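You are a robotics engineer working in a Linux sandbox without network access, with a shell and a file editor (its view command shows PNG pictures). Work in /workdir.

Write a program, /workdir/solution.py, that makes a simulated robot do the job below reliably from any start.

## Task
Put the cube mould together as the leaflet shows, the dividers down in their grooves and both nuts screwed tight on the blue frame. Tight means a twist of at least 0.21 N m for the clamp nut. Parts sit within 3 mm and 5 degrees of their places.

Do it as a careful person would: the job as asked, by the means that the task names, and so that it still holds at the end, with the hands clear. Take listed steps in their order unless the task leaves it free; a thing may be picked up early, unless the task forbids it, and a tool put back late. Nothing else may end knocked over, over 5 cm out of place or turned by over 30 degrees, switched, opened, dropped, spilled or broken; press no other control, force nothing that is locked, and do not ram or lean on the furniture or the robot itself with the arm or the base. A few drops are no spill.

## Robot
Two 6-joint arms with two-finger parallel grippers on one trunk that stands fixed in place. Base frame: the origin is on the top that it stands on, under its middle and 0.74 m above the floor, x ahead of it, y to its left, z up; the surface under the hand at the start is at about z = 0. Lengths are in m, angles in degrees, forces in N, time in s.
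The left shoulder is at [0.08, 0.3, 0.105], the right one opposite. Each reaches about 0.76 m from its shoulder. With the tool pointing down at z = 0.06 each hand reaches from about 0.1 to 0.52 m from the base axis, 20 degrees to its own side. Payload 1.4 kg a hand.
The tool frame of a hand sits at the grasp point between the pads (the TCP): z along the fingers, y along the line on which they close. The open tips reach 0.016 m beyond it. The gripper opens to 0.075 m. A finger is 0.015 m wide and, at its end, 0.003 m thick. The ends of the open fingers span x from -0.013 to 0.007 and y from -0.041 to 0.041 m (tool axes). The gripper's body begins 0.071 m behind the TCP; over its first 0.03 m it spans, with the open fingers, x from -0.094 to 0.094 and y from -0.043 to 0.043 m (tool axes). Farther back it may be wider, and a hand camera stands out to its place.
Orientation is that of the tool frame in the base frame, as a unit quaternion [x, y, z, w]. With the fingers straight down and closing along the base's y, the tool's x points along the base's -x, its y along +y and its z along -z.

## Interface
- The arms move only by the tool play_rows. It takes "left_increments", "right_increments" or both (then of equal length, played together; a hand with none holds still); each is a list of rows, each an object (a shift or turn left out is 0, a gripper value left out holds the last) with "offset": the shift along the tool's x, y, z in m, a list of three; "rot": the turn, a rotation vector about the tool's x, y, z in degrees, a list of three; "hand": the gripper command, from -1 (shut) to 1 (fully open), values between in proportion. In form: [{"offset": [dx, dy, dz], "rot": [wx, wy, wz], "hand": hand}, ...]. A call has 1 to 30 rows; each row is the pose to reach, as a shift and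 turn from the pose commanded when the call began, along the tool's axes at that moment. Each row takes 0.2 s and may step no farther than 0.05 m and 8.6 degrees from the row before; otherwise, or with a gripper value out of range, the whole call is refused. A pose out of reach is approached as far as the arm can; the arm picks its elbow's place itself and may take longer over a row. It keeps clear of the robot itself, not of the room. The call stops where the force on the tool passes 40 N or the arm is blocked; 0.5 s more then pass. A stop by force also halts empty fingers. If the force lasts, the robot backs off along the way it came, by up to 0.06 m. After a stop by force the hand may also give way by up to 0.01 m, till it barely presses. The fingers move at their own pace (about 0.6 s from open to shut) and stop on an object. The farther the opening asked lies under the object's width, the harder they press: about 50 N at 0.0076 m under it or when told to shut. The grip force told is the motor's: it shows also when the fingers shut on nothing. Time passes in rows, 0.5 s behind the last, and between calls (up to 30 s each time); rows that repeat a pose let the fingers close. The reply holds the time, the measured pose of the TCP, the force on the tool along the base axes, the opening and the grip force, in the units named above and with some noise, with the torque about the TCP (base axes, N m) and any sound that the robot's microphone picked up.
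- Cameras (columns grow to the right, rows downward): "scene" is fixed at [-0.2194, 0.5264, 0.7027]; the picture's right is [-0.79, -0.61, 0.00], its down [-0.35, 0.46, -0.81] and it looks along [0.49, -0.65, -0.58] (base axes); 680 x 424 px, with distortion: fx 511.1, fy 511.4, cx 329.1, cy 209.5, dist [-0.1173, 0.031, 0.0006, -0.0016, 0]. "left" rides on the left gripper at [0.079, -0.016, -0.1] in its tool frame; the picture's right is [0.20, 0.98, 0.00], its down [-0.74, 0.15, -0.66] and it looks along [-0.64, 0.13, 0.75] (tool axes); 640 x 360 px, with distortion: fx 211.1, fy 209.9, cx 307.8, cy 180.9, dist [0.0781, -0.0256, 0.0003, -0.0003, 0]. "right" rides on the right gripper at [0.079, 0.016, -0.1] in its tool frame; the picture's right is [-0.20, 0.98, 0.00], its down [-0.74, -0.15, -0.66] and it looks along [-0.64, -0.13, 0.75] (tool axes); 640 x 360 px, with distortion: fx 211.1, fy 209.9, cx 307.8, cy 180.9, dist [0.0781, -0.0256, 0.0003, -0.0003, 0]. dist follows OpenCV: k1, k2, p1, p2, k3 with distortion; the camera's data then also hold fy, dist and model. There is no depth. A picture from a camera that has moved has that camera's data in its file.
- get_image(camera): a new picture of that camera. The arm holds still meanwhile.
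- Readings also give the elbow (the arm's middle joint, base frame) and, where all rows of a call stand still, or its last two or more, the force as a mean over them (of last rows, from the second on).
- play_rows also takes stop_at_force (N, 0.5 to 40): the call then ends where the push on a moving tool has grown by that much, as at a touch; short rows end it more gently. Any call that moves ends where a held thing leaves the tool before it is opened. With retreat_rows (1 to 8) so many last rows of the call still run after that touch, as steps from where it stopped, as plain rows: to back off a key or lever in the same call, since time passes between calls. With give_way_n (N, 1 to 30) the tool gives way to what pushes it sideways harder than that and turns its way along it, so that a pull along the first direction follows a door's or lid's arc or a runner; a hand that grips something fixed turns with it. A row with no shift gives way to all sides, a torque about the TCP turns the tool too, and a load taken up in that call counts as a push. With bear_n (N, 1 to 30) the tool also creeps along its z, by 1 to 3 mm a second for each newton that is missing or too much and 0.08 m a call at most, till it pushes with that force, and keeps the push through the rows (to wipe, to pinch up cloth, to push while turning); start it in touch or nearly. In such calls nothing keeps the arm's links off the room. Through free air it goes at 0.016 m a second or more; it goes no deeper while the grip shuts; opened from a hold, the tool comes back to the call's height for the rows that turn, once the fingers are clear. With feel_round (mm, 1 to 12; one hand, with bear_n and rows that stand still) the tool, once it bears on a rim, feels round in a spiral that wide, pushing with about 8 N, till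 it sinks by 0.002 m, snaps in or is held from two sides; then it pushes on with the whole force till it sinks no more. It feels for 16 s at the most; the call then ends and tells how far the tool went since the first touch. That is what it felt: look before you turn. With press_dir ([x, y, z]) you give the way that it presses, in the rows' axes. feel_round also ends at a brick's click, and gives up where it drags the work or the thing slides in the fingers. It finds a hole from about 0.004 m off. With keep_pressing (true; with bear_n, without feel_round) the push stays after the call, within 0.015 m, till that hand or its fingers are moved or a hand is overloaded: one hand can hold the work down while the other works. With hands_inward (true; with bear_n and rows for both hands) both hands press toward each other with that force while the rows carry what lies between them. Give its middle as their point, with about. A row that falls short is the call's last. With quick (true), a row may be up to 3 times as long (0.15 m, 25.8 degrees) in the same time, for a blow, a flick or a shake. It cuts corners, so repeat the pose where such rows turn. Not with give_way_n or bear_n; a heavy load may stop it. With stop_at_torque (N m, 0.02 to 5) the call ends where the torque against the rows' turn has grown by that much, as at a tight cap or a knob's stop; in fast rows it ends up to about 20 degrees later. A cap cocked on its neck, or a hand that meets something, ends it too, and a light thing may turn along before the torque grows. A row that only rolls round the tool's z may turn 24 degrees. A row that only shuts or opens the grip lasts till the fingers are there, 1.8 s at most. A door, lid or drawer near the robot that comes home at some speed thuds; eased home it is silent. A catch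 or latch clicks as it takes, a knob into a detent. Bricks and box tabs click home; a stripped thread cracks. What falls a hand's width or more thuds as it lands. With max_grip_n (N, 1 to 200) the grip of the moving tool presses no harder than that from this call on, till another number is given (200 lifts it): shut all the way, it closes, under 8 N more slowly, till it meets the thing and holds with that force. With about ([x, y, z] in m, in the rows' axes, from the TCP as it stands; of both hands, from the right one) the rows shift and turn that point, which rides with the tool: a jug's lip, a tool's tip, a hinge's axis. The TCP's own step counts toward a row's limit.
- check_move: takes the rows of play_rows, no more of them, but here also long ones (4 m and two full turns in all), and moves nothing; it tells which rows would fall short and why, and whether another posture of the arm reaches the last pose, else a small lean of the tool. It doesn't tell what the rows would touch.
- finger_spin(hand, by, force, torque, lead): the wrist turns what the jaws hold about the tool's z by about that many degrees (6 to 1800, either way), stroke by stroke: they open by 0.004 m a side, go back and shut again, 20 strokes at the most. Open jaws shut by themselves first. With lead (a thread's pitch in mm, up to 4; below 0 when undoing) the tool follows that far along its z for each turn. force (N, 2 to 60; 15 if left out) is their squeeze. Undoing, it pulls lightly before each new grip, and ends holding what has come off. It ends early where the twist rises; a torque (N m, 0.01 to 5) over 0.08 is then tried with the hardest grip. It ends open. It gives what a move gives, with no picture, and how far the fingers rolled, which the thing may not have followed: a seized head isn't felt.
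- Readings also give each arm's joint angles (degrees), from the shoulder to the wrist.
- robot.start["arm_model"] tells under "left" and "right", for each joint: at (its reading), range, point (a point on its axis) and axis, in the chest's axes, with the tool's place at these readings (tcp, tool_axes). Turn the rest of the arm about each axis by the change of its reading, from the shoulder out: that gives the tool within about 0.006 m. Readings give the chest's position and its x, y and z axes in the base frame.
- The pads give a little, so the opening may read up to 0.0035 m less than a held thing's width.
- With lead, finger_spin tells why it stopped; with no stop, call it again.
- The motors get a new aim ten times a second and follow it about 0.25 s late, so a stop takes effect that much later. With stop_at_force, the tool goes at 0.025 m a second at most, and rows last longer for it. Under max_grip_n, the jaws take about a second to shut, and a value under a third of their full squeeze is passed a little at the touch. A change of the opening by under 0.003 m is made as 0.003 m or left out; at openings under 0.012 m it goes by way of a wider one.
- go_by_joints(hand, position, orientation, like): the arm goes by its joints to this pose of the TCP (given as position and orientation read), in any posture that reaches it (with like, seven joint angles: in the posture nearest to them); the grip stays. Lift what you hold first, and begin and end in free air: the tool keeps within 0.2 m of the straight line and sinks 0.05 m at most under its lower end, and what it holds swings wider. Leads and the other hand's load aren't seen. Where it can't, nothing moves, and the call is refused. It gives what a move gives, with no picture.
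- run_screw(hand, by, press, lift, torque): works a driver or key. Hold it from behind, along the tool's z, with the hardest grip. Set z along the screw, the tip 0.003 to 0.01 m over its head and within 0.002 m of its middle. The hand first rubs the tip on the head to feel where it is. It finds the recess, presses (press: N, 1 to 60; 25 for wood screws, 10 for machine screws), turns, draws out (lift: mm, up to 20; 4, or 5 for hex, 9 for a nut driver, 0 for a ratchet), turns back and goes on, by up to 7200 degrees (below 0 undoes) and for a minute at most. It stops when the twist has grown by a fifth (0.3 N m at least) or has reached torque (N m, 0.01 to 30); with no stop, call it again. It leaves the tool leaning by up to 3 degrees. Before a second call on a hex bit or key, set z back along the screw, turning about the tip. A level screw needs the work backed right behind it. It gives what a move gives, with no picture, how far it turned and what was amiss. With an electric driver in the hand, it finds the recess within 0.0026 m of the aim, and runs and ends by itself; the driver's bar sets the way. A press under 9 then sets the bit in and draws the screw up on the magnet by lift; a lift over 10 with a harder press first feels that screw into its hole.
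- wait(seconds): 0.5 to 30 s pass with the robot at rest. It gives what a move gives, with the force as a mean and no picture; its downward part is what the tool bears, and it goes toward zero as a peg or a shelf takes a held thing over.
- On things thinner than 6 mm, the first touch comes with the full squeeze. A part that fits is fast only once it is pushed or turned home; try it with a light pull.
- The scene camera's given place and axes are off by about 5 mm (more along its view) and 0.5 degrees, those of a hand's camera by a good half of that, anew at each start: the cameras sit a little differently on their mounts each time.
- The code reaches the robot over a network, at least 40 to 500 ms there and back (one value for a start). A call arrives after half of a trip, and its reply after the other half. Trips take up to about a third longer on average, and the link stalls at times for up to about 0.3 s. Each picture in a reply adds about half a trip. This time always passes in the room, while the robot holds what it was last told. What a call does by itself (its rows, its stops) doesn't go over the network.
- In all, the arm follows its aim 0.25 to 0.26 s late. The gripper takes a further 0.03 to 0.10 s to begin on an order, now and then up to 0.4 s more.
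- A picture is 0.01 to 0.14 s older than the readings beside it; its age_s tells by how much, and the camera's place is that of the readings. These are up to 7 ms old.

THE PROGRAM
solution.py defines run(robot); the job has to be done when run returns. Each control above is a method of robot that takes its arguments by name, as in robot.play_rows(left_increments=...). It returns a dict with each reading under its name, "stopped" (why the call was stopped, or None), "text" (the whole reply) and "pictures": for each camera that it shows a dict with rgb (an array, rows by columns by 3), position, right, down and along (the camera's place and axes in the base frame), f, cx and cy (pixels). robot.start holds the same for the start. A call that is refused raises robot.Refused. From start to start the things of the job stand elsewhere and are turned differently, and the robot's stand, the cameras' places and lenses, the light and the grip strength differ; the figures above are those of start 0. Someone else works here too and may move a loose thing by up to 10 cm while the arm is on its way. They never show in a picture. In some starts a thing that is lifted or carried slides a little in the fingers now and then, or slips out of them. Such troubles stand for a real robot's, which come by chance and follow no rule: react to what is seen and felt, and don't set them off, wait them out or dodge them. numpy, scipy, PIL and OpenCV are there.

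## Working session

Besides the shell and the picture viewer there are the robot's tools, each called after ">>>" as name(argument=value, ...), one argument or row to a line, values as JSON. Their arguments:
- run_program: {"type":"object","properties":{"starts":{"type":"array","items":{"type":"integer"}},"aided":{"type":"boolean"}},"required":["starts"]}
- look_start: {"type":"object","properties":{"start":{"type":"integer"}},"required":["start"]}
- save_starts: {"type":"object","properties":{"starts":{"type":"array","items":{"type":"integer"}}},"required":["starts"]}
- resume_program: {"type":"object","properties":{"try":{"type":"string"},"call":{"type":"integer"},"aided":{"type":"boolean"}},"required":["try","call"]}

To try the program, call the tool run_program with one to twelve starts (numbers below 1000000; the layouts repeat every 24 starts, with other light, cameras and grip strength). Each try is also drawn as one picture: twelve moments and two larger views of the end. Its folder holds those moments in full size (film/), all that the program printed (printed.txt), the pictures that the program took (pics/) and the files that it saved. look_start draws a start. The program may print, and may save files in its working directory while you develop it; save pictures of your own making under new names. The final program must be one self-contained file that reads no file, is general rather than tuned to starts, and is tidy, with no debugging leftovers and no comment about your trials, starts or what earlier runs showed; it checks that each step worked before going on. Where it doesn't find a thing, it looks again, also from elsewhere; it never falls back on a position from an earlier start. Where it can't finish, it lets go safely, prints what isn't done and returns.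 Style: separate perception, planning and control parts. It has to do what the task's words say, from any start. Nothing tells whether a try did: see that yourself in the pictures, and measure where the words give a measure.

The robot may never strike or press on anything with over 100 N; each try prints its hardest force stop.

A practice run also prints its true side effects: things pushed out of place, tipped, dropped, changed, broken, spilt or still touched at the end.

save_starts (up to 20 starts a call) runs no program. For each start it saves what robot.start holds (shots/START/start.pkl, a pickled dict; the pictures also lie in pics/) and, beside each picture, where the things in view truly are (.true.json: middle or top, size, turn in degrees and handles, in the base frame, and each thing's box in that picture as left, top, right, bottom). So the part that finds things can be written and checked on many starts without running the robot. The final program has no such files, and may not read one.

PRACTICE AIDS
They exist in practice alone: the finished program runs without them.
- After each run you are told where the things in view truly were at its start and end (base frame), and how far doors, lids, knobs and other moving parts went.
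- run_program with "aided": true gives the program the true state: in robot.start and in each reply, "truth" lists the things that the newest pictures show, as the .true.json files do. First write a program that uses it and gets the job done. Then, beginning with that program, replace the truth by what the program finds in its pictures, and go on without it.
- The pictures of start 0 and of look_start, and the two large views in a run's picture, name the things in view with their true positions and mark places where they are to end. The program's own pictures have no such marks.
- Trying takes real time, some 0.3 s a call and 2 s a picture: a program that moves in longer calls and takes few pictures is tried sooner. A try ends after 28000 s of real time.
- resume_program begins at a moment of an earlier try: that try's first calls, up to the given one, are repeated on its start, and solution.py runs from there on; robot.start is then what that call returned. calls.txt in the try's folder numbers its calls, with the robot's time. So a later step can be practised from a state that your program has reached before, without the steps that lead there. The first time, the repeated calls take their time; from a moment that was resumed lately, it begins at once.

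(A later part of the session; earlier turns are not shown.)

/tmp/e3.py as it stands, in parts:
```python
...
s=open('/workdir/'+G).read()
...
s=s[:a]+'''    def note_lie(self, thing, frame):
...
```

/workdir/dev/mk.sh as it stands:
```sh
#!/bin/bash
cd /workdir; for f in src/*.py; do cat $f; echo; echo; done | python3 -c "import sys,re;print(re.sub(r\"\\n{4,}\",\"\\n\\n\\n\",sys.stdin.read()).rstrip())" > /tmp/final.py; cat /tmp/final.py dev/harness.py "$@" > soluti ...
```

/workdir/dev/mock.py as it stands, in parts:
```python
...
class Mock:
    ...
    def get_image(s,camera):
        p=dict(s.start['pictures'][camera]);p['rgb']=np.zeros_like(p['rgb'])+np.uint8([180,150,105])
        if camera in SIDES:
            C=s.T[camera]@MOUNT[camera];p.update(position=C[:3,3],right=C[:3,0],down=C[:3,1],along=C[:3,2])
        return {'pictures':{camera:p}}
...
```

```bash
cd /workdir; cat src/f_arm.py; cat src/d_tfallen.py
```

```text
# ======================================================================================
# Control: one arm
# ======================================================================================

ROW_SHIFT, ROW_TURN, MOST_ROWS = 0.04, 8 * DEG, 30
SIDEWAYS = np.array([1, 1, 0, 0, 0, 1])
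MOST_SAG = spread(15, 5)


class Trouble(Exception):
    """A step did not go as planned."""


class NoRoute(Trouble):
    """An arm has no free way to where it should go."""


class OutOfReach(Trouble):
    """An arm cannot take a posture that was planned."""


class Failure(Exception):
    """The job cannot be finished."""


class Arm:
    """Moves one arm. It keeps the pose last commanded (the aim), which has to lead the soft arm by its sag."""

    def __init__(self, robot, world, side):
        self.robot, self.world, self.side = robot, world, side
        self.skew, self.sag = np.zeros(6), np.zeros(6)
        self.note(robot.start)
        self.aim = self.measured

    def note(self, reply):
        self.measured = pose(Rotation.from_quat(reply[f"{self.side}_orientation"]).as_matrix(),
                             reply[f"{self.side}_position"])
        self.force = np.array(reply[f"{self.side}_ft_force"])
        self.moment = np.array(reply[f"{self.side}_moment"])
        self.world.gaps[self.side] = reply[f"{self.side}_finger_gap"]
        self.world.note_joints(self.side, arm_joints(self.side, self.measured) + self.skew)

    @property
    def gap(self):
        return self.world.gaps[self.side]

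    @property
    def joints(self):
        return self.world.joints[self.side]

    @property
    def tool(self):
        """Where the tool really is."""
        return self.world.pose(self.side)

    @property
    def load(self):
        return self.world.load(self.side)

    @property
    def load_gone(self):
        return self.load is not None and self.gap < self.load.pinch.width - 4 * MM

    def tool_for(self, frame):
        """The tool pose that has the thing in the hand at this pose."""
        return frame @ inverse(self.world.local_pose(self.load))

    def look(self):
        view = self.world.view(self.side, self.robot.get_image(camera=self.side)["pictures"][self.side])
        self.skew = view.joints - arm_joints(self.side, self.measured)
        return view

    def play(self, aims, opening=None, **options):
        """Goes through the aims, one to a row, with rows in between where a step is too long."""
        aims = [aim for start, end in itertools.pairwise([self.aim] + aims) for aim in line(start, end, ROW_SHIFT)]
        grip = {} if opening is None else {"hand": float(np.clip(2 * opening / FULL_GAP - 1, -1, 1))}
        for first in range(0, len(aims), MOST_ROWS):
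            batch = aims[first:first + MOST_ROWS]
            steps = [inverse(self.aim) @ aim for aim in batch]
            rows = [{"offset": step[:3, 3].tolist(), "rot": (turn_of(step) / DEG).tolist(), **grip} for step in steps]
            reply = self.robot.play_rows(**{f"{self.side}_increments": rows}, **options)
            self.note(reply)
            self.aim = batch[-1]
            if reply["stopped"]:
                self.aim = self.measured
                raise Trouble(f"the {self.side} arm was stopped: {reply['stopped']}")
            if "out of reach" in reply["text"]:
                self.aim = self.measured
                self.refuse(self.joints, arm_joints(self.side, aims[-1]))
                raise OutOfReach(f"the {self.side} arm fell short of its way")
            if self.load_gone:
                raise Trouble(f"the {self.load.shape.name} is no longer in the hand")

    def grip(self, opening, **options):
        self.play([self.aim] * 4, opening, **options)

    def aim_at(self, joints):
        """The aim for a posture; it leads by as much of the sag as stays within reach."""
        tool = arm_frames(self.side, np.clip(joints - self.skew, JOINT_LOW, JOINT_HIGH))[-1]
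        aims = (displaced(tool, share * self.sag) for share in (1, 0.75, 0.5, 0.25))
        return next((aim for aim in aims if joint_room(arm_joints(self.side, aim)) > 0), tool)

    def aim_for(self, tool):
        """The aim that brings the tool really to this pose."""
        joints = self.world.joints_for(self.side, tool)
        if joint_room(joints) < 0.5 * DEG:
            raise OutOfReach(f"the {self.side} arm cannot reach there")
        return self.aim_at(joints)

    def follow(self, route, opening=None):
        """Goes through postures, straight in joint space, easing into each."""
        aims, start = [self.aim], self.joints
        for end in route:
            count = int(travel_length(start, end) / 0.004) + 2
            fine = [self.aim_at(joints) for joints in np.linspace(start, end, count)]
            for index, (here, ahead) in enumerate(itertools.pairwise(fine)):
                shift, angle = separation(aims[-1], ahead)
                easing = min(1.0, (0.25 if end is route[-1] else 0.45) + 0.05 * (count - index))
                if shift > ROW_SHIFT * easing or angle > ROW_TURN * easing:
                    aims.append(here)
            aims.append(fine[-1])
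            start = end
        self.play(aims[1:] + aims[-1:], opening)

    def travel(self, postures, opening=None):
        """Goes to the first of some postures to which there is a free route."""
        self.get_clear()
        space = Space(self.world, self.side, max(self.gap, opening or 0))
        postures = (joints for joints in postures if joint_room(joints) > 0 and space.clearance(joints) > -3 * MM)
        for joints in itertools.islice(postures, 4):
            route = space.route(self.joints, joints)
            if route:
                return self.follow(route, opening)
        raise NoRoute(f"the {self.side} arm has no free route")

    def go_to(self, tool, opening=None):
        """Travels to a true tool pose. If there is no route, later plans keep away from that posture."""
        joints = self.world.joints_for(self.side, tool)
        try:
            self.travel([joints], opening)
        except NoRoute:
            self.refuse(joints)
            raise

    def refuse(self, *postures):
        self.world.refused[self.side] += [joints for joints in postures if joints is not None]

    def rise(self, height):
        """Goes straight up, as far as it can."""
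        tools = [raised(self.tool, share * height) for share in np.arange(1, 0, -0.125)]
        with contextlib.suppress(OutOfReach):
            self.trace([tool for tool in tools if joint_room(self.world.joints_for(self.side, tool)) > DEG][:1])

    def get_clear(self):
        """Goes straight up until neither the hand nor its load is close to anything, if that helps."""
        space = Space(self.world, self.side, self.gap)
        for height in np.arange(0, 0.09, 0.01):
            joints = self.world.joints_for(self.side, raised(self.tool, height))
            if joint_room(joints) > DEG and space.clearance(joints) > 5 * MM:
                if height:
                    self.rise(height + 0.004)
                return

    def trace(self, tools, step=0.01, opening=None, **options):
        """Takes the tool straight through these true poses."""
        aims = [self.aim] + [self.aim_for(tool) for tool in tools]
        aims = [aim for start, end in itertools.pairwise(aims) for aim in line(start, end, step)]
        self.play(aims + (aims[-1:] or [self.aim]), opening, **options)

    def allow_for_miss(self, tool, gain=0.8):
        """Takes the tool's miss of this pose into the sag."""
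        self.sag = np.clip(self.sag + gain * offset(tool, self.tool), -MOST_SAG, MOST_SAG)

    def settle(self, tools, tolerance=1.2 * MM, tries=3, step=0.01):
        """Goes through poses in free air and corrects the aim until the tool is really at the last."""
        self.trace(tools, step)
        for _ in range(tries):
            shift, angle = separation(self.tool, tools[-1])
            if shift + 0.03 * angle < tolerance:
                break
            self.allow_for_miss(tools[-1])
            self.trace(tools[-1:])

    def relax(self):
        """Stops pushing or carrying: the aim goes to where the arm is."""
        self.sag = np.zeros(6)
        self.play(line(self.aim, self.measured, 0.006))


def line(start, end, step):
    """Poses along the straight way between two poses, without the first."""
    shift, angle = separation(start, end)
    count = int(max(shift / step, angle / min(ROW_TURN, step * 5))) + 1
    return [blend(start, end, (index + 1) / count) for index in range(count)]


# ======================================================================================
# Perception: a thing that has fallen and may lie in any way
# ======================================================================================

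LEVELS = (0.0, 0.009, 0.02, 0.035, 0.055, 0.09)
DIRECTIONS = unit(np.random.default_rng(0).normal(size=(400, 3)))
# Each round of the search: poses kept, steps, tries in a step, longest move, points on the thing, blur.
ROUNDS = ((120, 10, 6, 0.014, 100, 2.5), (30, 15, 10, 0.007, 250, 1.5), (8, 25, 16, 0.003, 700, 0.7))


@functools.cache
def skin(shape, count):
    """Points spread evenly over a thing, their normals as long as their areas, and the DIRECTIONS they show from."""
    hulls = [ConvexHull(body) for body in shape.solids.bodies]
    corners = np.vstack([hull.points[hull.simplices] for hull in hulls])
    areas = np.linalg.norm(np.cross(corners[:, 1] - corners[:, 0], corners[:, 2] - corners[:, 0]), axis=1) / 2
    marks = (np.arange(count) + 0.5) / count * areas.sum()
    faces = np.searchsorted(areas.cumsum(), marks)
    out, across = np.sqrt((areas.cumsum()[faces] - marks) / areas[faces]), np.arange(count) * 0.618034 % 1
    points = np.einsum("ni,nij->nj", np.c_[1 - out, out * (1 - across), out * across], corners[faces])
    normals = np.vstack([hull.equations[:, :3] for hull in hulls])[faces]
    shown = np.array([~shape.solids.hide(points + normals * 0.1 * MM, direction, 0.0) for direction in DIRECTIONS])
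    return points, normals * areas.sum() / count, shown


class Sight(Overview):
    """What one picture tells of a thing near a place.

    There are two images of signs, for the faces that mirror the ceiling and for the others. A sign is
    positive where such a face would explain what no known thing does, and negative where it cannot be.
    """

    def __init__(self, world, view, thing, place):
        super().__init__(world, view)
        self.shape = shape = thing.shape
        spots, light = self.spots(0.0), view.colours.mean(2)
        colour = COLOURS[shape]
        unlike = [thing] + [other for other in world.things if COLOURS.get(other.shape, colour) != colour]
        near = (world.table.distance(spots) < -0.015) & (np.hypot(*(spots - place).T[:2]) < 0.2 + shape.solids.radius)
        above = self.spots(WALL_TOP + 4 * MM)
        on_frame = world.hidden(view, self.eye, above, [thing], 0)
        on_frame &= ~world.hidden(view, self.eye, above, unlike, 2.5 * MM)
        unexplained = self.image(near & (on_frame | ~world.hidden(view, self.eye, spots, unlike, 2.5 * MM)))
        upper = lower = np.where(self.kinds & colour, unexplained, view.glare - 1.0)
        if shape is WALL:
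            lower = -1.0 * ((self.kinds == WOOD) & (light > 0.8))
        if shape is NUT:
            dark, shade = np.float32(self.kinds == DARK), np.log(light + 0.03)
            shade -= cv2.GaussianBlur(shade * dark, (0, 0), 5) / (cv2.GaussianBlur(dark, (0, 0), 5) + 1e-3)
            upper, lower = (upper + sign * np.clip(8 * shade, -2, 2) * dark * self.image(near) for sign in (1, -1))
        self.cover = self.image(np.max([np.where(world.hidden(view, self.eye, self.spots(level), [thing]), level, -0.01)
                                        for level in LEVELS], axis=0))
        signs = np.float32(np.dstack([upper, lower]))
        self.blurred = functools.cache(lambda blur: np.dstack([cv2.GaussianBlur(signs, (0, 0), blur), self.cover]))

    def support(self, frames, count, blur):
        """For each pose: the sum of the signs over the pixels that the thing would show in, and their number."""
        points, normals, shown = skin(self.shape, count)
        relative = inverse(self.eye) @ frames
        seen = points @ relative[:, :3, :3].swapaxes(1, 2) + relative[:, None, :3, 3]
        normals = normals @ relative[:, :3, :3].swapaxes(1, 2)
        pixels = self.view.project(seen.reshape(-1, 3)).reshape(len(frames), -1, 2).astype(np.float32)
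        upper, lower, cover = cv2.remap(self.blurred(blur), pixels, None, cv2.INTER_LINEAR,
                                        borderValue=(0, 0, 1)).transpose(2, 0, 1)
        up, slant = self.eye[2, :3], -np.einsum("fni,fni->fn", seen, normals)
        towards = -np.einsum("fi,fij->fj", seen.mean(1), relative[:, :3, :3])
        areas = np.maximum(slant, 0) / np.maximum(seen[..., 2], 0.05) ** 3 * self.view.focal.prod()
        areas *= shown[(towards @ DIRECTIONS.T).argmax(1)] & (seen @ up + self.eye[2, 3] > cover)
        skyward = seen @ up + 2 * slant * (normals @ up) / (normals[0, 0] @ normals[0, 0]) > 0
        if self.shape is NUT:
            skyward &= np.hypot(*points.T[:2]) > STUD_RADIUS
        return np.array([(areas * np.where(skyward, upper, lower)).sum(1), areas.sum(1)])

    def guesses(self, random, count):
        """Poses that put some point of the thing on a positive sign; half of them lie square to the table."""
        rows, columns = np.nonzero((self.blurred(2.5)[..., :2].max(2) > 0.4) & (self.cover < 0.8 * LEVELS[-1]))
        if not len(rows):
            return np.zeros((0, 4, 4))
        pixels = random.choice(np.c_[columns, rows], count)
        rays = self.view.rays(pixels) @ self.eye[:3, :3].T
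        heights = np.maximum(self.cover[pixels[:, 1], pixels[:, 0]], 0) + 0.07 * random.random(count) ** 2
        spots = self.eye[:3, 3] + rays * ((heights - self.eye[2, 3]) / rays[:, 2])[:, None]
        tilts = Rotation.create_group("O")[random.integers(0, 24, count)]
        tilts = Rotation.from_rotvec(random.normal(0, 0.4, (count, 3)) * random.integers(0, 2, (count, 1))) * tilts
        turns = Rotation.from_rotvec(np.outer(random.uniform(-np.pi, np.pi, count), Z)) * tilts
        frames = np.tile(np.eye(4), (count, 1, 1))
        frames[:, :3, :3] = turns.as_matrix()
        frames[:, :3, 3] = spots - turns.apply(random.choice(skin(self.shape, 100)[0], count))
        return frames


def above_table(shape, frames):
    frames[:, 2, 3] -= np.minimum((frames[:, 2, :3] @ shape.solids.corners.T).min(1) + frames[:, 2, 3], 0)
    return frames


def jiggled(shape, frames, longest, random):
    """The poses, each moved a little along or about some of the thing's own axes."""
    moves = random.normal(size=(len(frames), 6)) * (random.random((len(frames), 6)) < 0.5)
    moves *= longest * random.uniform(0.1, 1, (len(frames), 1)) / 2
    half = shape.solids.high - shape.solids.centre
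    steps = np.tile(np.eye(4), (len(frames), 1, 1))
    steps[:, :3, :3] = Rotation.from_rotvec(1.5 * moves[:, 3:] / np.sqrt(half @ half - half ** 2)).as_matrix()
    steps[:, :3, 3] = moves[:, :3] + shape.solids.centre - steps[:, :3, :3] @ shape.solids.centre
    return above_table(shape, frames @ steps)


def squared(shape, frame):
    """The pose tilted so that its steepest axis is upright."""
    steepest = frame[:3, np.abs(frame[2, :3]).argmax()]
    tilt = Rotation.align_vectors(Z * np.sign(steepest[2]), steepest)[0].as_rotvec()
    return nudge(np.r_[0, 0, 0, tilt], apply(frame, shape.solids.centre)) @ frame


def rested(world, shape, frame):
    """The pose moved a little up or down till it just rests on something, and how far it then is from resting."""
    blockers = [(thing.shape.solids, inverse(world.pose(thing))) for thing in world.things]

    def misfit(height):
        rows = moved_balls(raised(frame, height), shape.balls)
        gaps = [solids.clearance(moved_balls(local, rows), FAR) for solids, local in blockers]
        return abs(min(rows[:, 2].min(), *gaps))
    height = min(np.arange(-4, 4.1, 0.5) * MM, key=lambda height: misfit(height) + 0.3 * abs(height))
    return raised(frame, height), misfit(height) + 0.3 * abs(height)


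def mean_sign(sights, frame):
    """How far the pictures speak for a pose (positive) or against it (negative)."""
    signs, area = sum(sight.support(frame[None], *ROUNDS[-1][-2:])[:, 0] for sight in sights)
    return signs / max(area, 500)


def find_fallen(world, sights):
    """The pose that best explains the pictures, or None if none does so well. A square lie is the likelier."""
    if len(sights) < 2:
        return None
    shape, random = sights[0].shape, np.random.default_rng(0)
    frames = above_table(shape, np.vstack([np.eye(4)[None]] + [sight.guesses(random, 3000) for sight in sights]))
    for kept, steps, tries, longest, *detail in ROUNDS:
        def rate(poses):
            square = np.abs(poses[:, 2, :3]).max(1) > np.cos(0.5 * DEG)
            prior = 1 + square * (0.2 if shape is NUT else 0.02) - 0.08 * (shape is WALL) * (poses[:, 2, 2] < -0.7)
            return prior * sum(sight.support(poses, *detail)[0] for sight in sights)
        frames = frames[np.argsort(-rate(frames))[:kept]]
        best = [frame @ flip for frame in frames[:kept // 4] for flip in shape.half_turns()]
        frames = above_table(shape, np.vstack([frames, best, [squared(shape, frame) for frame in best]]))
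        for _ in range(steps):
            trials = jiggled(shape, np.repeat(frames, tries, axis=0), longest, random).reshape(-1, tries, 4, 4)
            trials[:, 0] = frames
            frames = trials[np.arange(len(frames)), rate(trials.reshape(-1, 4, 4)).reshape(-1, tries).argmax(1)]
    rests, misfits = zip(*(rested(world, shape, frame) for frame in frames))
    best = np.argmax(rate(frames) * (1 - np.minimum(misfits, 0.006) / 0.04))
    return rests[best] if mean_sign(sights, frames[best]) > (0.85 if shape is NUT else 0.22) else None
```

```bash
cd /workdir; python3 - <<'E'
import cv2,numpy as np
ims=[]
for n in ['065','073','076','078','081','083','086','099','101']:
    im=cv2.imread(f'runs/039_start217/pics/{n}_right.png');cv2.putText(im,n,(10,25),0,.8,(0,0,255),2);ims.append(im)
cv2.imwrite('pics/m.png',np.vstack([np.hstack(ims[i:i+3]) for i in (0,3,6)]))
E
```

```text
(no output)
```

View /workdir/pics/m.png

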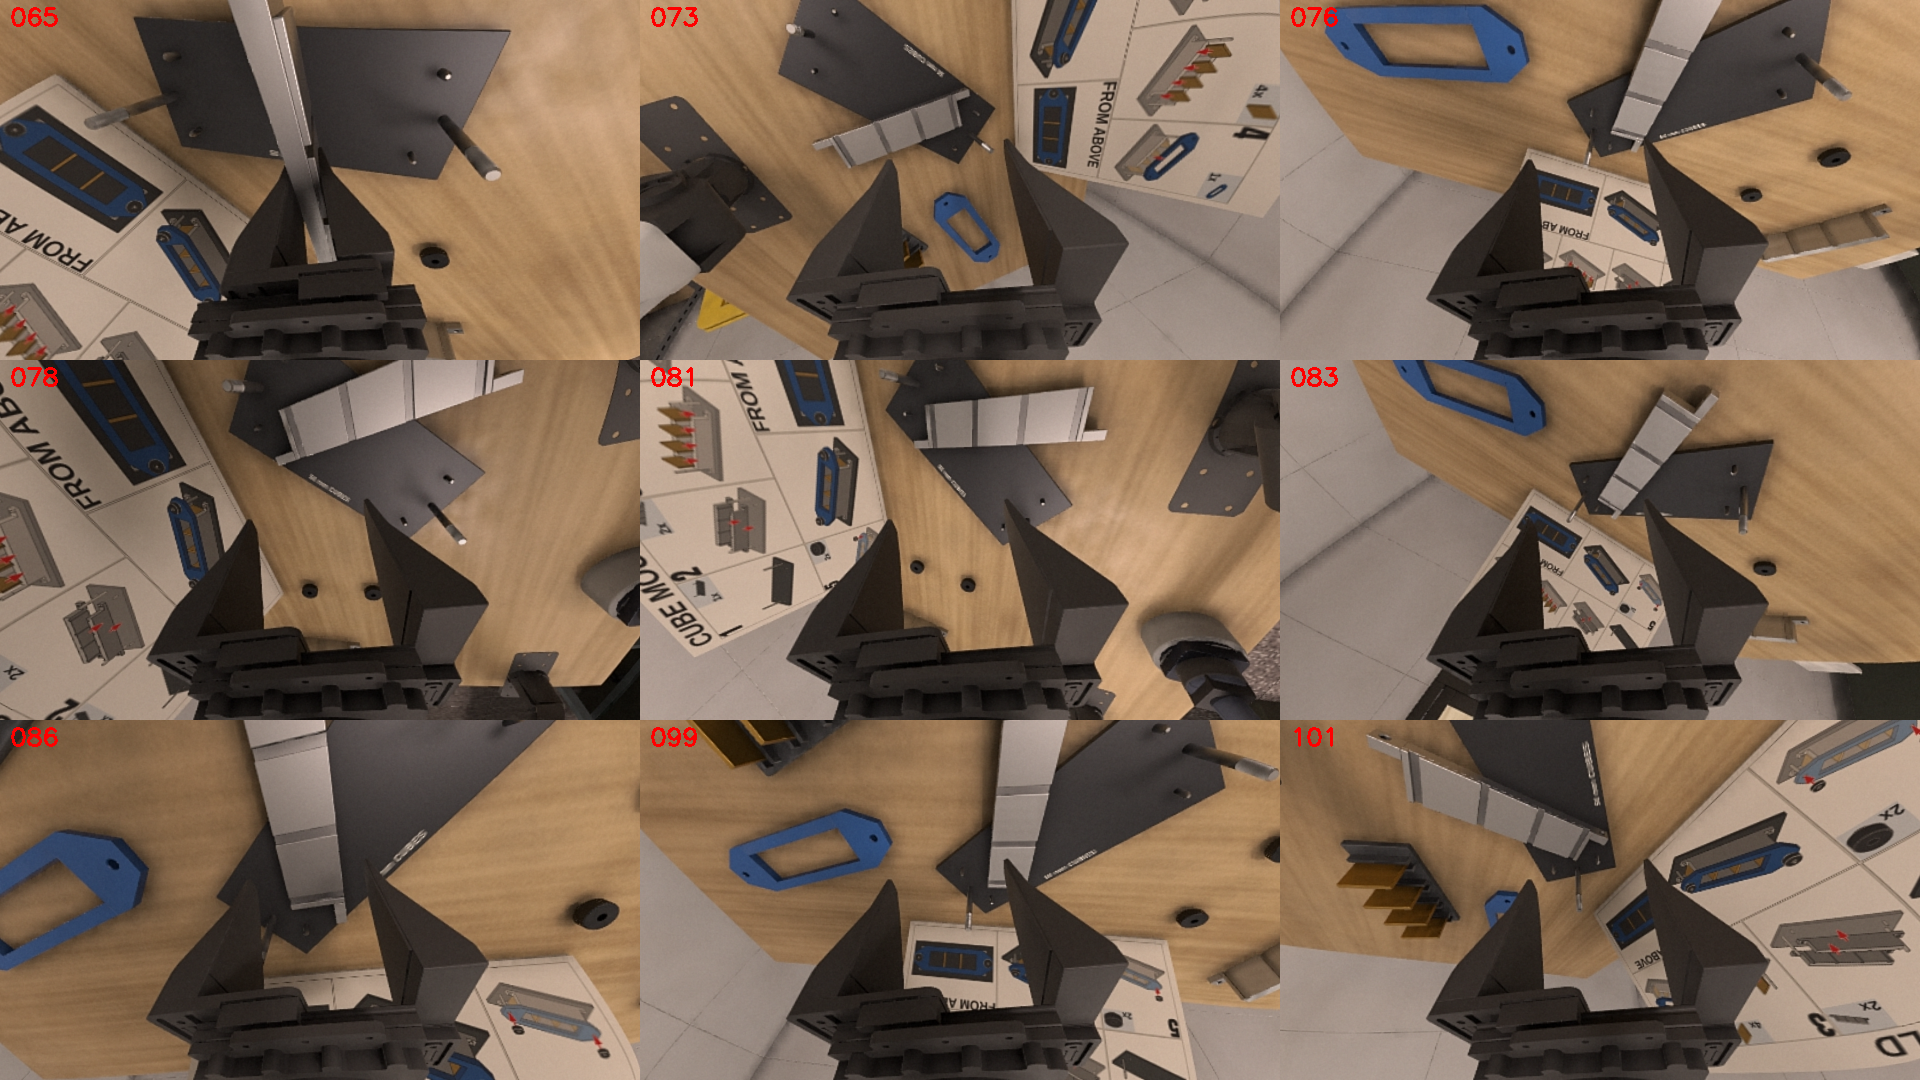

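```bash
cd /workdir; cat > dev/resume.py <<'E'

_run2=run
class Resumed:
    def __init__(s,robot):
        s.robot=robot;s.Refused=robot.Refused
        s.start=dict(robot.wait(seconds=0.5));s.start['pictures']=robot.get_image(camera='scene')['pictures']
    def __getattr__(s,n): return getattr(s.robot,n)
def run(robot):
    _run2(Resumed(robot))
E
dev/mk.sh dev/resume.py; cat dev/inj.py
```

```text
INJ=dict(rng=None,left={},armed=None)
_play=Arm.play
def play(s,aims,opening=None,**o):
    if INJ['armed']=='way' and s.load and len(aims)>5 and opening is None and separation(aims[0],aims[-1])[0]>0.07 or INJ['armed']=='lift' and s.load and opening is None:
        k=int(len(aims)*INJ['rng'].uniform(0.1,0.75))+1 if INJ['armed']=='way' else len(aims)
        INJ['armed']=None;t=s.load;_play(s,aims[:k]);print('INJECT',t.shape.name,P3(s.world.pose(t)))
        _play(s,[aims[k-1]]*2,t.pinch.width+0.012);_play(s,[s.aim]*4,0)
        return
    return _play(s,aims,opening,**o)
Arm.play=play
_tu=Job.take_up
def tu(s,t,g,v):
    if not t.fallen and INJ['left'].get(t.shape.name,0)>0 and INJ['rng'].random()<(0.6 if t.shape is not FRAME else 1):
        INJ['left'][t.shape.name]-=1;INJ['armed']=INJ['rng'].choice(['lift','way'],p=[.3,.7])
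    try: return _tu(s,t,g,v)
    except Trouble:
        INJ['armed']=None;raise
Job.take_up=tu
Job.clamp=lambda s,n:0
def _run(robot,f=_run):
    INJ['rng']=np.random.default_rng(int(robot.start['pictures']['scene']['rgb'].sum())%100000)
    INJ['left']=dict(wall=1,divider=1,frame=int(INJ['rng'].random()<.6),nut=1)
    f(robot)
```

>>> resume_program(
  try="039_start217",
  call=78,
  aided=true,
)

```text
start 217: the program ran to its end; ended at 3415 s after 1401 calls; force stops 0; side effects: none; picture: runs/041_start217/film.png
truly, at the start (base frame, m): mould base middle [0.333, -0.265, 0.047], turned 133.0 degrees; grooved wall middle [0.503, 0.125, 0.025], turned -15.0 degrees; grooved wall middle [0.138, 0.014, 0.025], turned -99.0 degrees; mould divider middle [0.178, -0.46, 0.035], turned -67.0 degrees; mould divider middle [0.195, -0.5, 0.035], turned -67.0 degrees; mould divider middle [0.213, -0.541, 0.035], turned -67.0 degrees; mould divider middle [0.23, -0.581, 0.035], turned -67.0 degrees; filling frame middle [0.377, -0.597, 0.006], turned -72.0 degrees; clamp nut middle [0.451, -0.045, 0.008], turned -11.0 degrees; clamp nut middle [0.341, -0.022, 0.008], turned 24.0 degrees; leaflet middle [0.604, -0.25, 0.133], turned -90.0 degrees; divider holder middle [0.204, -0.52, 0.011], turned -67.0 degrees
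truly, at the end (base frame, m): mould base middle [0.333, -0.265, 0.047], turned 133.0 degrees; grooved wall middle [0.309, -0.287, 0.037], turned 133.0 degrees; grooved wall middle [0.358, -0.243, 0.037], turned -47.0 degrees; mould divider middle [0.276, -0.203, 0.037], turned -47.0 degrees; mould divider middle [0.315, -0.244, 0.037], turned -48.0 degrees; mould divider middle [0.353, -0.286, 0.037], turned -48.0 degrees; mould divider middle [0.391, -0.327, 0.037], turned -48.0 degrees; filling frame middle [0.334, -0.265, 0.068], turned -47.0 degrees; clamp nut middle [0.415, -0.353, 0.082], turned -98.0 degrees; clamp nut middle [0.252, -0.177, 0.082], turned 7.0 degrees; divider holder middle [0.204, -0.52, 0.011], turned -67.0 degrees
[1399] The mould is assembled.
```

```bash
cd /workdir; grep -v "check_base\|  spot\|  load" runs/041_start217/log.txt | cut -c1-200 | head -150
```

```text
[4] search ['leaflet', 'base']
[9]   search ['frame', 'holder', 'wall']
[17]   calibrate ('left', array([ 0.7,  0.6, -0.3,  4.4, -0.7,  0.1]))
[26]   calibrate ('right', array([ 1.1, -0.2,  0. ,  0.5, -2.2, -1.3]))
[26] search ['wall']
[137]   search []
[137] search []
[137]   search []
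[140] hold wall left cost 0.4 -> table (0.198,-0.043,0.000,-110) up [0. 0. 1.]
[140] take_up wall left lean 12 at [-2.93  0.   36.38] width 16 fallen False
[148]   close_on True gap 0.0158 miss [ 0.3  0.7  0.5 -0.2 -0.2 -0.1]
[150]   take_up gap 0.0158 sag [ 2.06 -0.95  7.77] F [-1.4  0.3 -4.3] M [ 0.01  0.   -0.02]
[158]   press_down miss [ 0.5 -0.2 -0.5  0.3 -0.1  0. ] F [ 1.2 -1.   2.9]
[162] search []
[162]   search []
[162] hold wall right cost 0.0 -> base (0.000,-0.033,0.012,180) up [0. 0. 1.]
[162] take_up wall right lean 0 at [ 3. -0. 37.] width 16 fallen False
[171]   close_on True gap 0.0158 miss [-0.2 -0.   0.1  0.1  0.3 -0. ]
[173]   take_up gap 0.0158 sag [1.14 1.31 8.62] F [ 2.   0.6 -4.6] M [-0.01  0.02 -0.02]
[189]   work_in False depth [-1.81 -2.48] miss [-0.6 -2.6  7.6 -1.1  0.2 -0.1] F [1.  0.3 3.2]
[202]   work_in False depth [-1.33 -2.77] miss [ 0.5 -2.   7.6 -1.1  0.4  0.2] F [-0.4  0.3  1.7]
[219]   work_in False depth [-1.48 -3.15] miss [-0.2 -1.9  7.8 -1.5  0.5  0.1] F [0.2 0.  2.4]
[233]   work_in False depth [-1.39 -2.71] miss [ 0.5 -1.1  7.5 -1.   0.4  0.1] F [-1.8 -0.2  1.5]
[235] hold wall right cost 0.0 -> table (0.198,-0.043,0.000,-110) up [0. 0. 1.]
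[241]   press_down miss [-2.9  0.3  1.2  0.1  0.7 -0. ] F [1.8 3.4 6.4]
[245] PRINT Trouble: the wall does not go into its place
[247] search []
[247]   search []
[247] hold wall left cost 0.4 -> table (0.166,0.103,0.000,-125) up [0. 0. 1.]
[247] take_up wall left lean 12 at [-2.93  0.   36.38] width 16 fallen False
[250] PRINT Trouble: the wall is not where it was
[251] search ['wall']
[324]   search []
[326] search ['wall']
[513]   search ['wall']
[513] PRINT Trouble: a thing was found and then missed again
[513] search ['wall']
[712]   search ['wall']
[721]   sign 3 0.0
[721] find_fallen 3 none
[727]   sign 3 0.0
[727] find_fallen 3 none
[734]   sign 3 0.0
[734] find_fallen 3 none
[740]   sign 3 0.7
[740] find_fallen 3 wall [ 300. -309.   20.] up [ 0.    1.   -0.01] [[307.0, -307.0, 20.0, 90]]
[744]   sign 5 0.74
[744] find_fallen 5 wall [ 302. -307.   21.] up [-0.    1.   -0.01] [[307.0, -307.0, 20.0, 90]]
[744] hand_over right cost 10.7 (0.333,0.137,0.072,134)
[744] take_up wall right lean 30 at [12.4  10.86 25.  ] width 50 fallen True
[746]   sign 1 0.74
[753]   close_on True gap 0.05 miss [-0.4 -1.   0.6  0.4 -0.2  0.2]
[755]   take_up gap 0.05 sag [8.58 1.2  7.16] F [-0.4 -1.2 -5.2] M [-0.02 -0.06  0.  ]
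[768]   close_on True gap 0.0158 miss [ 0.5  0.2  1.1  0.1 -0.1  0.2]
[772]   hand_over done
[772] search []
[772]   search []
[772] hold wall left cost 0.0 -> table (0.200,0.186,0.000,23) up [0. 0. 1.]
[775] PRINT Trouble: the left arm was stopped: stopped in row 18 (left hand): the held thing left the tool; the commanded pose is now the measured one
[777] search []
[777]   search []
[785]   sign 3 0.42
[785] find_fallen 3 wall [196. 188.  26.] up [0.01 0.   1.  ] [[204.0, 188.0, 25.0, 0]]
[789]   sign 5 0.4
[789] find_fallen 5 wall [196. 189.  26.] up [ 0.01 -0.    1.  ] [[204.0, 188.0, 25.0, 0]]
[791] hold wall right cost 2.3 -> base (0.000,-0.033,0.012,180) up [0. 0. 1.]
[791] take_up wall right lean 18 at [17.85 -0.   36.07] width 16 fallen False
[802]   close_on True gap 0.0158 miss [-0.4 -0.2 -1.7 -0.2 -0.1 -0.2]
[804]   take_up gap 0.0158 sag [ 4.75  4.43 11.34] F [ 0.   2.2 -3.9] M [-0.04  0.03  0.  ]
[807] SOUND ['heard: thud']
[807] PRINT Trouble: the right arm was stopped: stopped in row 20 (right hand): the held thing left the tool; the commanded pose is now the measured one
[809] search []
[809]   search []
[817]   sign 3 0.86
[817] find_fallen 3 wall [ 319. -252.   20.] up [0. 1. 0.] [[322.0, -253.0, 20.0, 90]]
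[821]   sign 5 0.88
[821] find_fallen 5 wall [ 319. -252.   20.] up [-0.  1.  0.] [[322.0, -253.0, 20.0, 90]]
[821] hand_over right cost 9.2 (0.353,0.096,0.081,135)
[821] take_up wall right lean 15 at [52.1  10.77 25.  ] width 50 fallen True
[824]   sign 1 0.95
[830]   close_on True gap 0.0498 miss [-0.1 -0.1  0.6  0.2 -0.2 -0. ]
[832]   take_up gap 0.0498 sag [3.75 0.29 5.6 ] F [-0.3  0.  -4. ] M [0.18 0.14 0.  ]
[846]   close_on True gap 0.0158 miss [ 1.  -0.5  0.5  0.2  0.4 -0.5]
[850]   hand_over done
[850] search []
[850]   search []
[850] hold wall left cost 0.4 -> table (0.122,0.160,0.000,-156) up [0. 0. 1.]
[858]   press_down miss [0.2 0.2 1.3 0.1 0.3 0.1] F [0.8 1.3 7. ]
[861] search []
[861]   search []
[869]   sign 3 0.42
[869] find_fallen 3 wall [119. 157.  26.] up [0.01 0.   1.  ] [[128.0, 158.0, 25.0, 0]]
[873]   sign 5 0.37
[873] find_fallen 5 wall [119. 158.  26.] up [ 0.01 -0.    1.  ] [[128.0, 158.0, 25.0, 0]]
[875] hold wall right cost 2.0 -> base (0.000,0.033,0.012,0) up [0. 0. 1.]
[875] take_up wall right lean 12 at [-2.93  0.   37.62] width 16 fallen False
[884]   close_on True gap 0.0158 miss [0.  0.1 0.5 0.  0.2 0. ]
[886]   take_up gap 0.0158 sag [ 1.5   5.66 11.91] F [-0.1  1.3 -5.1] M [ 0.01  0.02 -0.03]
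[897]   work_in True depth [3.81 4.15] miss [-0.1  0.3  1.5 -0.1 -0.1  0.1] F [-0.2 -0.3 -3.8]
[899]   work_in True depth [5.44] miss [-1.2  0.2  1.6 -0.3 -0.   0.1] F [ 0.8 -0.4 -3.4]
[900]   press_down miss [-0.5  0.8 -1.  -0.  -0.   0.1] F [1.3 0.  4.2]
[904]   put_in wall [ 0.   0.2 -0.  -0.1 -0.2 -0.1]
[904] search []
[904]   search []
[904] hold wall right cost 0.0 -> base (0.000,-0.033,0.012,180) up [0. 0. 1.]
[904] take_up wall right lean 0 at [ 3. -0. 37.] width 16 fallen False
[911]   close_on True gap 0.0158 miss [-0.7 -0.1 -0.8  0.1 -0.3  0.1]
[913]   take_up gap 0.0158 sag [ 0.02 -0.07  7.01] F [-1.5 -3.8 -5.5] M [ 0.01 -0.01 -0.03]
[923]   work_in True depth [4.63 2.82] miss [-1.3 -0.2  1.8 -0.1  0.5  0.5] F [-0.2 -0.2 -3.6]
[925]   work_in True depth [4.05] miss [-1.1  0.2  2.9 -0.   0.2  0.3] F [ 1.  -1.2 -1.4]
[926]   press_down miss [-0.9 -0.3  0.2 -0.3  0.4  0.3] F [ 1.9 -1.5  6.9]
[930]   put_in wall [ 0.1 -0.1 -0.   0.   0.2 -0. ]
[930] search []
[930]   search []
[930] hold divider right cost 0.1 -> base (-0.084,0.000,0.012,0) up [0. 0. 1.]
[930] take_up divider right lean 6 at [-0.   -2.98 47.69] width 6 fallen False
[936]   close_on True gap 0.0055 miss [ 0.3  0.1 -0.3  0.1  0.   0. ]
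[938]   take_up gap 0.0055 sag [ 0.86 -0.54  3.08] F [ 0.4 -1.1 -1.1] M [-0.02  0.01  0.02]
[946]   work_in True depth [4.79] miss [ 0.3  0.8  0.1  0.4  0.1 -0.1] F [ 1.1  0.7 -0.8]
[948]   work_in True depth [ 5.76 10.95] miss [-0.3  2.8 -0.1  1.2  0.2  0.2] F [-0.1 -1.4 -1.1]
[951]   work_in True depth [4.94] miss [ 0.4  2.2  2.1  1.1 -0.1  0.2] F [ 0.3 -0.7 -0.3]
[952]   work_in True depth [5.55] miss [-0.5  2.1  1.5  1.2  0.   0.3] F [-0.6 -0.7 -0.5]
[953]   work_in True depth [5.24] miss [-0.3  2.5  1.8  1.1 -0.1  0.2] F [-0.2 -0.6 -0.9]
[954]   work_in True depth [4.83] miss [-0.1  2.6  2.2  1.1 -0.1  0.2] F [-0.4 -0.6 -0.8]
[955]   press_down miss [-0.1  2.7 -1.2  1.1 -0.1  0.2] F [0.9 0.8 5.4]
[959]   put_in divider [-0.1  0.3 -0.  -0.  -0.  -0.5]
[959] search []
[959]   search []
[959] hold divider right cost 0.1 -> base (-0.028,0.000,0.012,0) up [0. 0. 1.]
[959] take_up divider right lean 6 at [-0.   -2.98 47.69] width 6 fallen False
[967]   close_on True gap 0.0055 miss [ 0.9 -0.2  0.6 -0.1  0.  -0.2]
[969]   take_up gap 0.0055 sag [ 0.39 -0.46  2.99] F [ 0.8  0.1 -2. ] M [0.02 0.03 0.  ]
[977]   work_in True depth [3.95] miss [ 0.9  1.5  0.9  0.5  0.  -0.1] F [ 1.3 -0.2 -0.3]
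[979]   work_in True depth [ 4.67 10.57] miss [0.6 3.2 0.6 2.  0.3 0.2] F [-0.5  0.2 -2. ]
[982]   work_in True depth [4.83] miss [0.2 2.1 2.2 1.1 0.4 0.1] F [-0.2  0.5 -2.1]
[983]   work_in True depth [5.22] miss [0.2 2.2 1.8 1.3 0.5 0.1] F [ 0.2 -0.5 -1.4]
[984]   work_in True depth [6.02] miss [0.4 2.4 1.  1.1 0.4 0.1] F [-0.3 -0.3 -0.4]
[985]   work_in True depth [5.02] miss [0.2 2.8 2.  1.3 0.5 0.1] F [ 0.9 -0.2 -0.7]
[986]   press_down miss [ 0.5  2.7 -1.3  1.3  0.5  0. ] F [0.7 0.2 2.8]
[990]   put_in divider [ 0.2  0.1 -0.   0.1  0.  -0.6]
[990] search []
[990]   search []
[990] hold divider right cost 0.2 -> base (0.028,0.000,0.012,0) up [0. 0. 1.]
[990] take_up divider right lean 6 at [-0.   -2.98 47.69] width 6 fallen False
[997]   close_on True gap 0.0055 miss [ 0.1  0.1  0.9  0.1 -0.   0.2]
[999]   take_up gap 0.0055 sag [ 0.92 -0.44  3.73] F [-0.1 -0.3 -3.1] M [-0.06 -0.01  0.01]
[1007]   work_in True depth [3.37] miss [ 1.   0.9  1.7  0.7  0.1 -0.3] F [ 0.3 -0.1 -0.8]
[1009]   work_in True depth [ 5.32 10.59] miss [ 0.2  2.9  0.2  1.3  0.4 -0.2] F [-0.5  0.8 -1.7]
[1012]   work_in True depth [4.97] miss [ 0.5  2.5  2.   1.3  0.2 -0.2] F [ 0.   0.5 -0.7]
[1013]   work_in True depth [5.07] miss [ 0.5  2.2  1.9  1.3  0.1 -0.2] F [ 1.2 -0.3 -1.1]
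```

```bash
cd /workdir; dev/mk.sh; cp /tmp/final.py solution.py; cp /tmp/final.py dev/final_042.py; awk 'length>120' solution.py | wc -l; wc solution.py; grep -n "open(\|pickle\|truth\|import " solution.py; python3 -m pyflakes solution.py 2>&1 | head
```

```text
0
  2752  16059 138959 solution.py
6:import collections
7:import contextlib
8:import functools
9:import itertools
11:import cv2
12:import numpy as np
13:from scipy.optimize import linear_sum_assignment
14:from scipy.spatial import ConvexHull
15:from scipy.spatial.distance import cdist
16:from scipy.spatial.transform import Rotation
python3.13: No module named pyflakes
```

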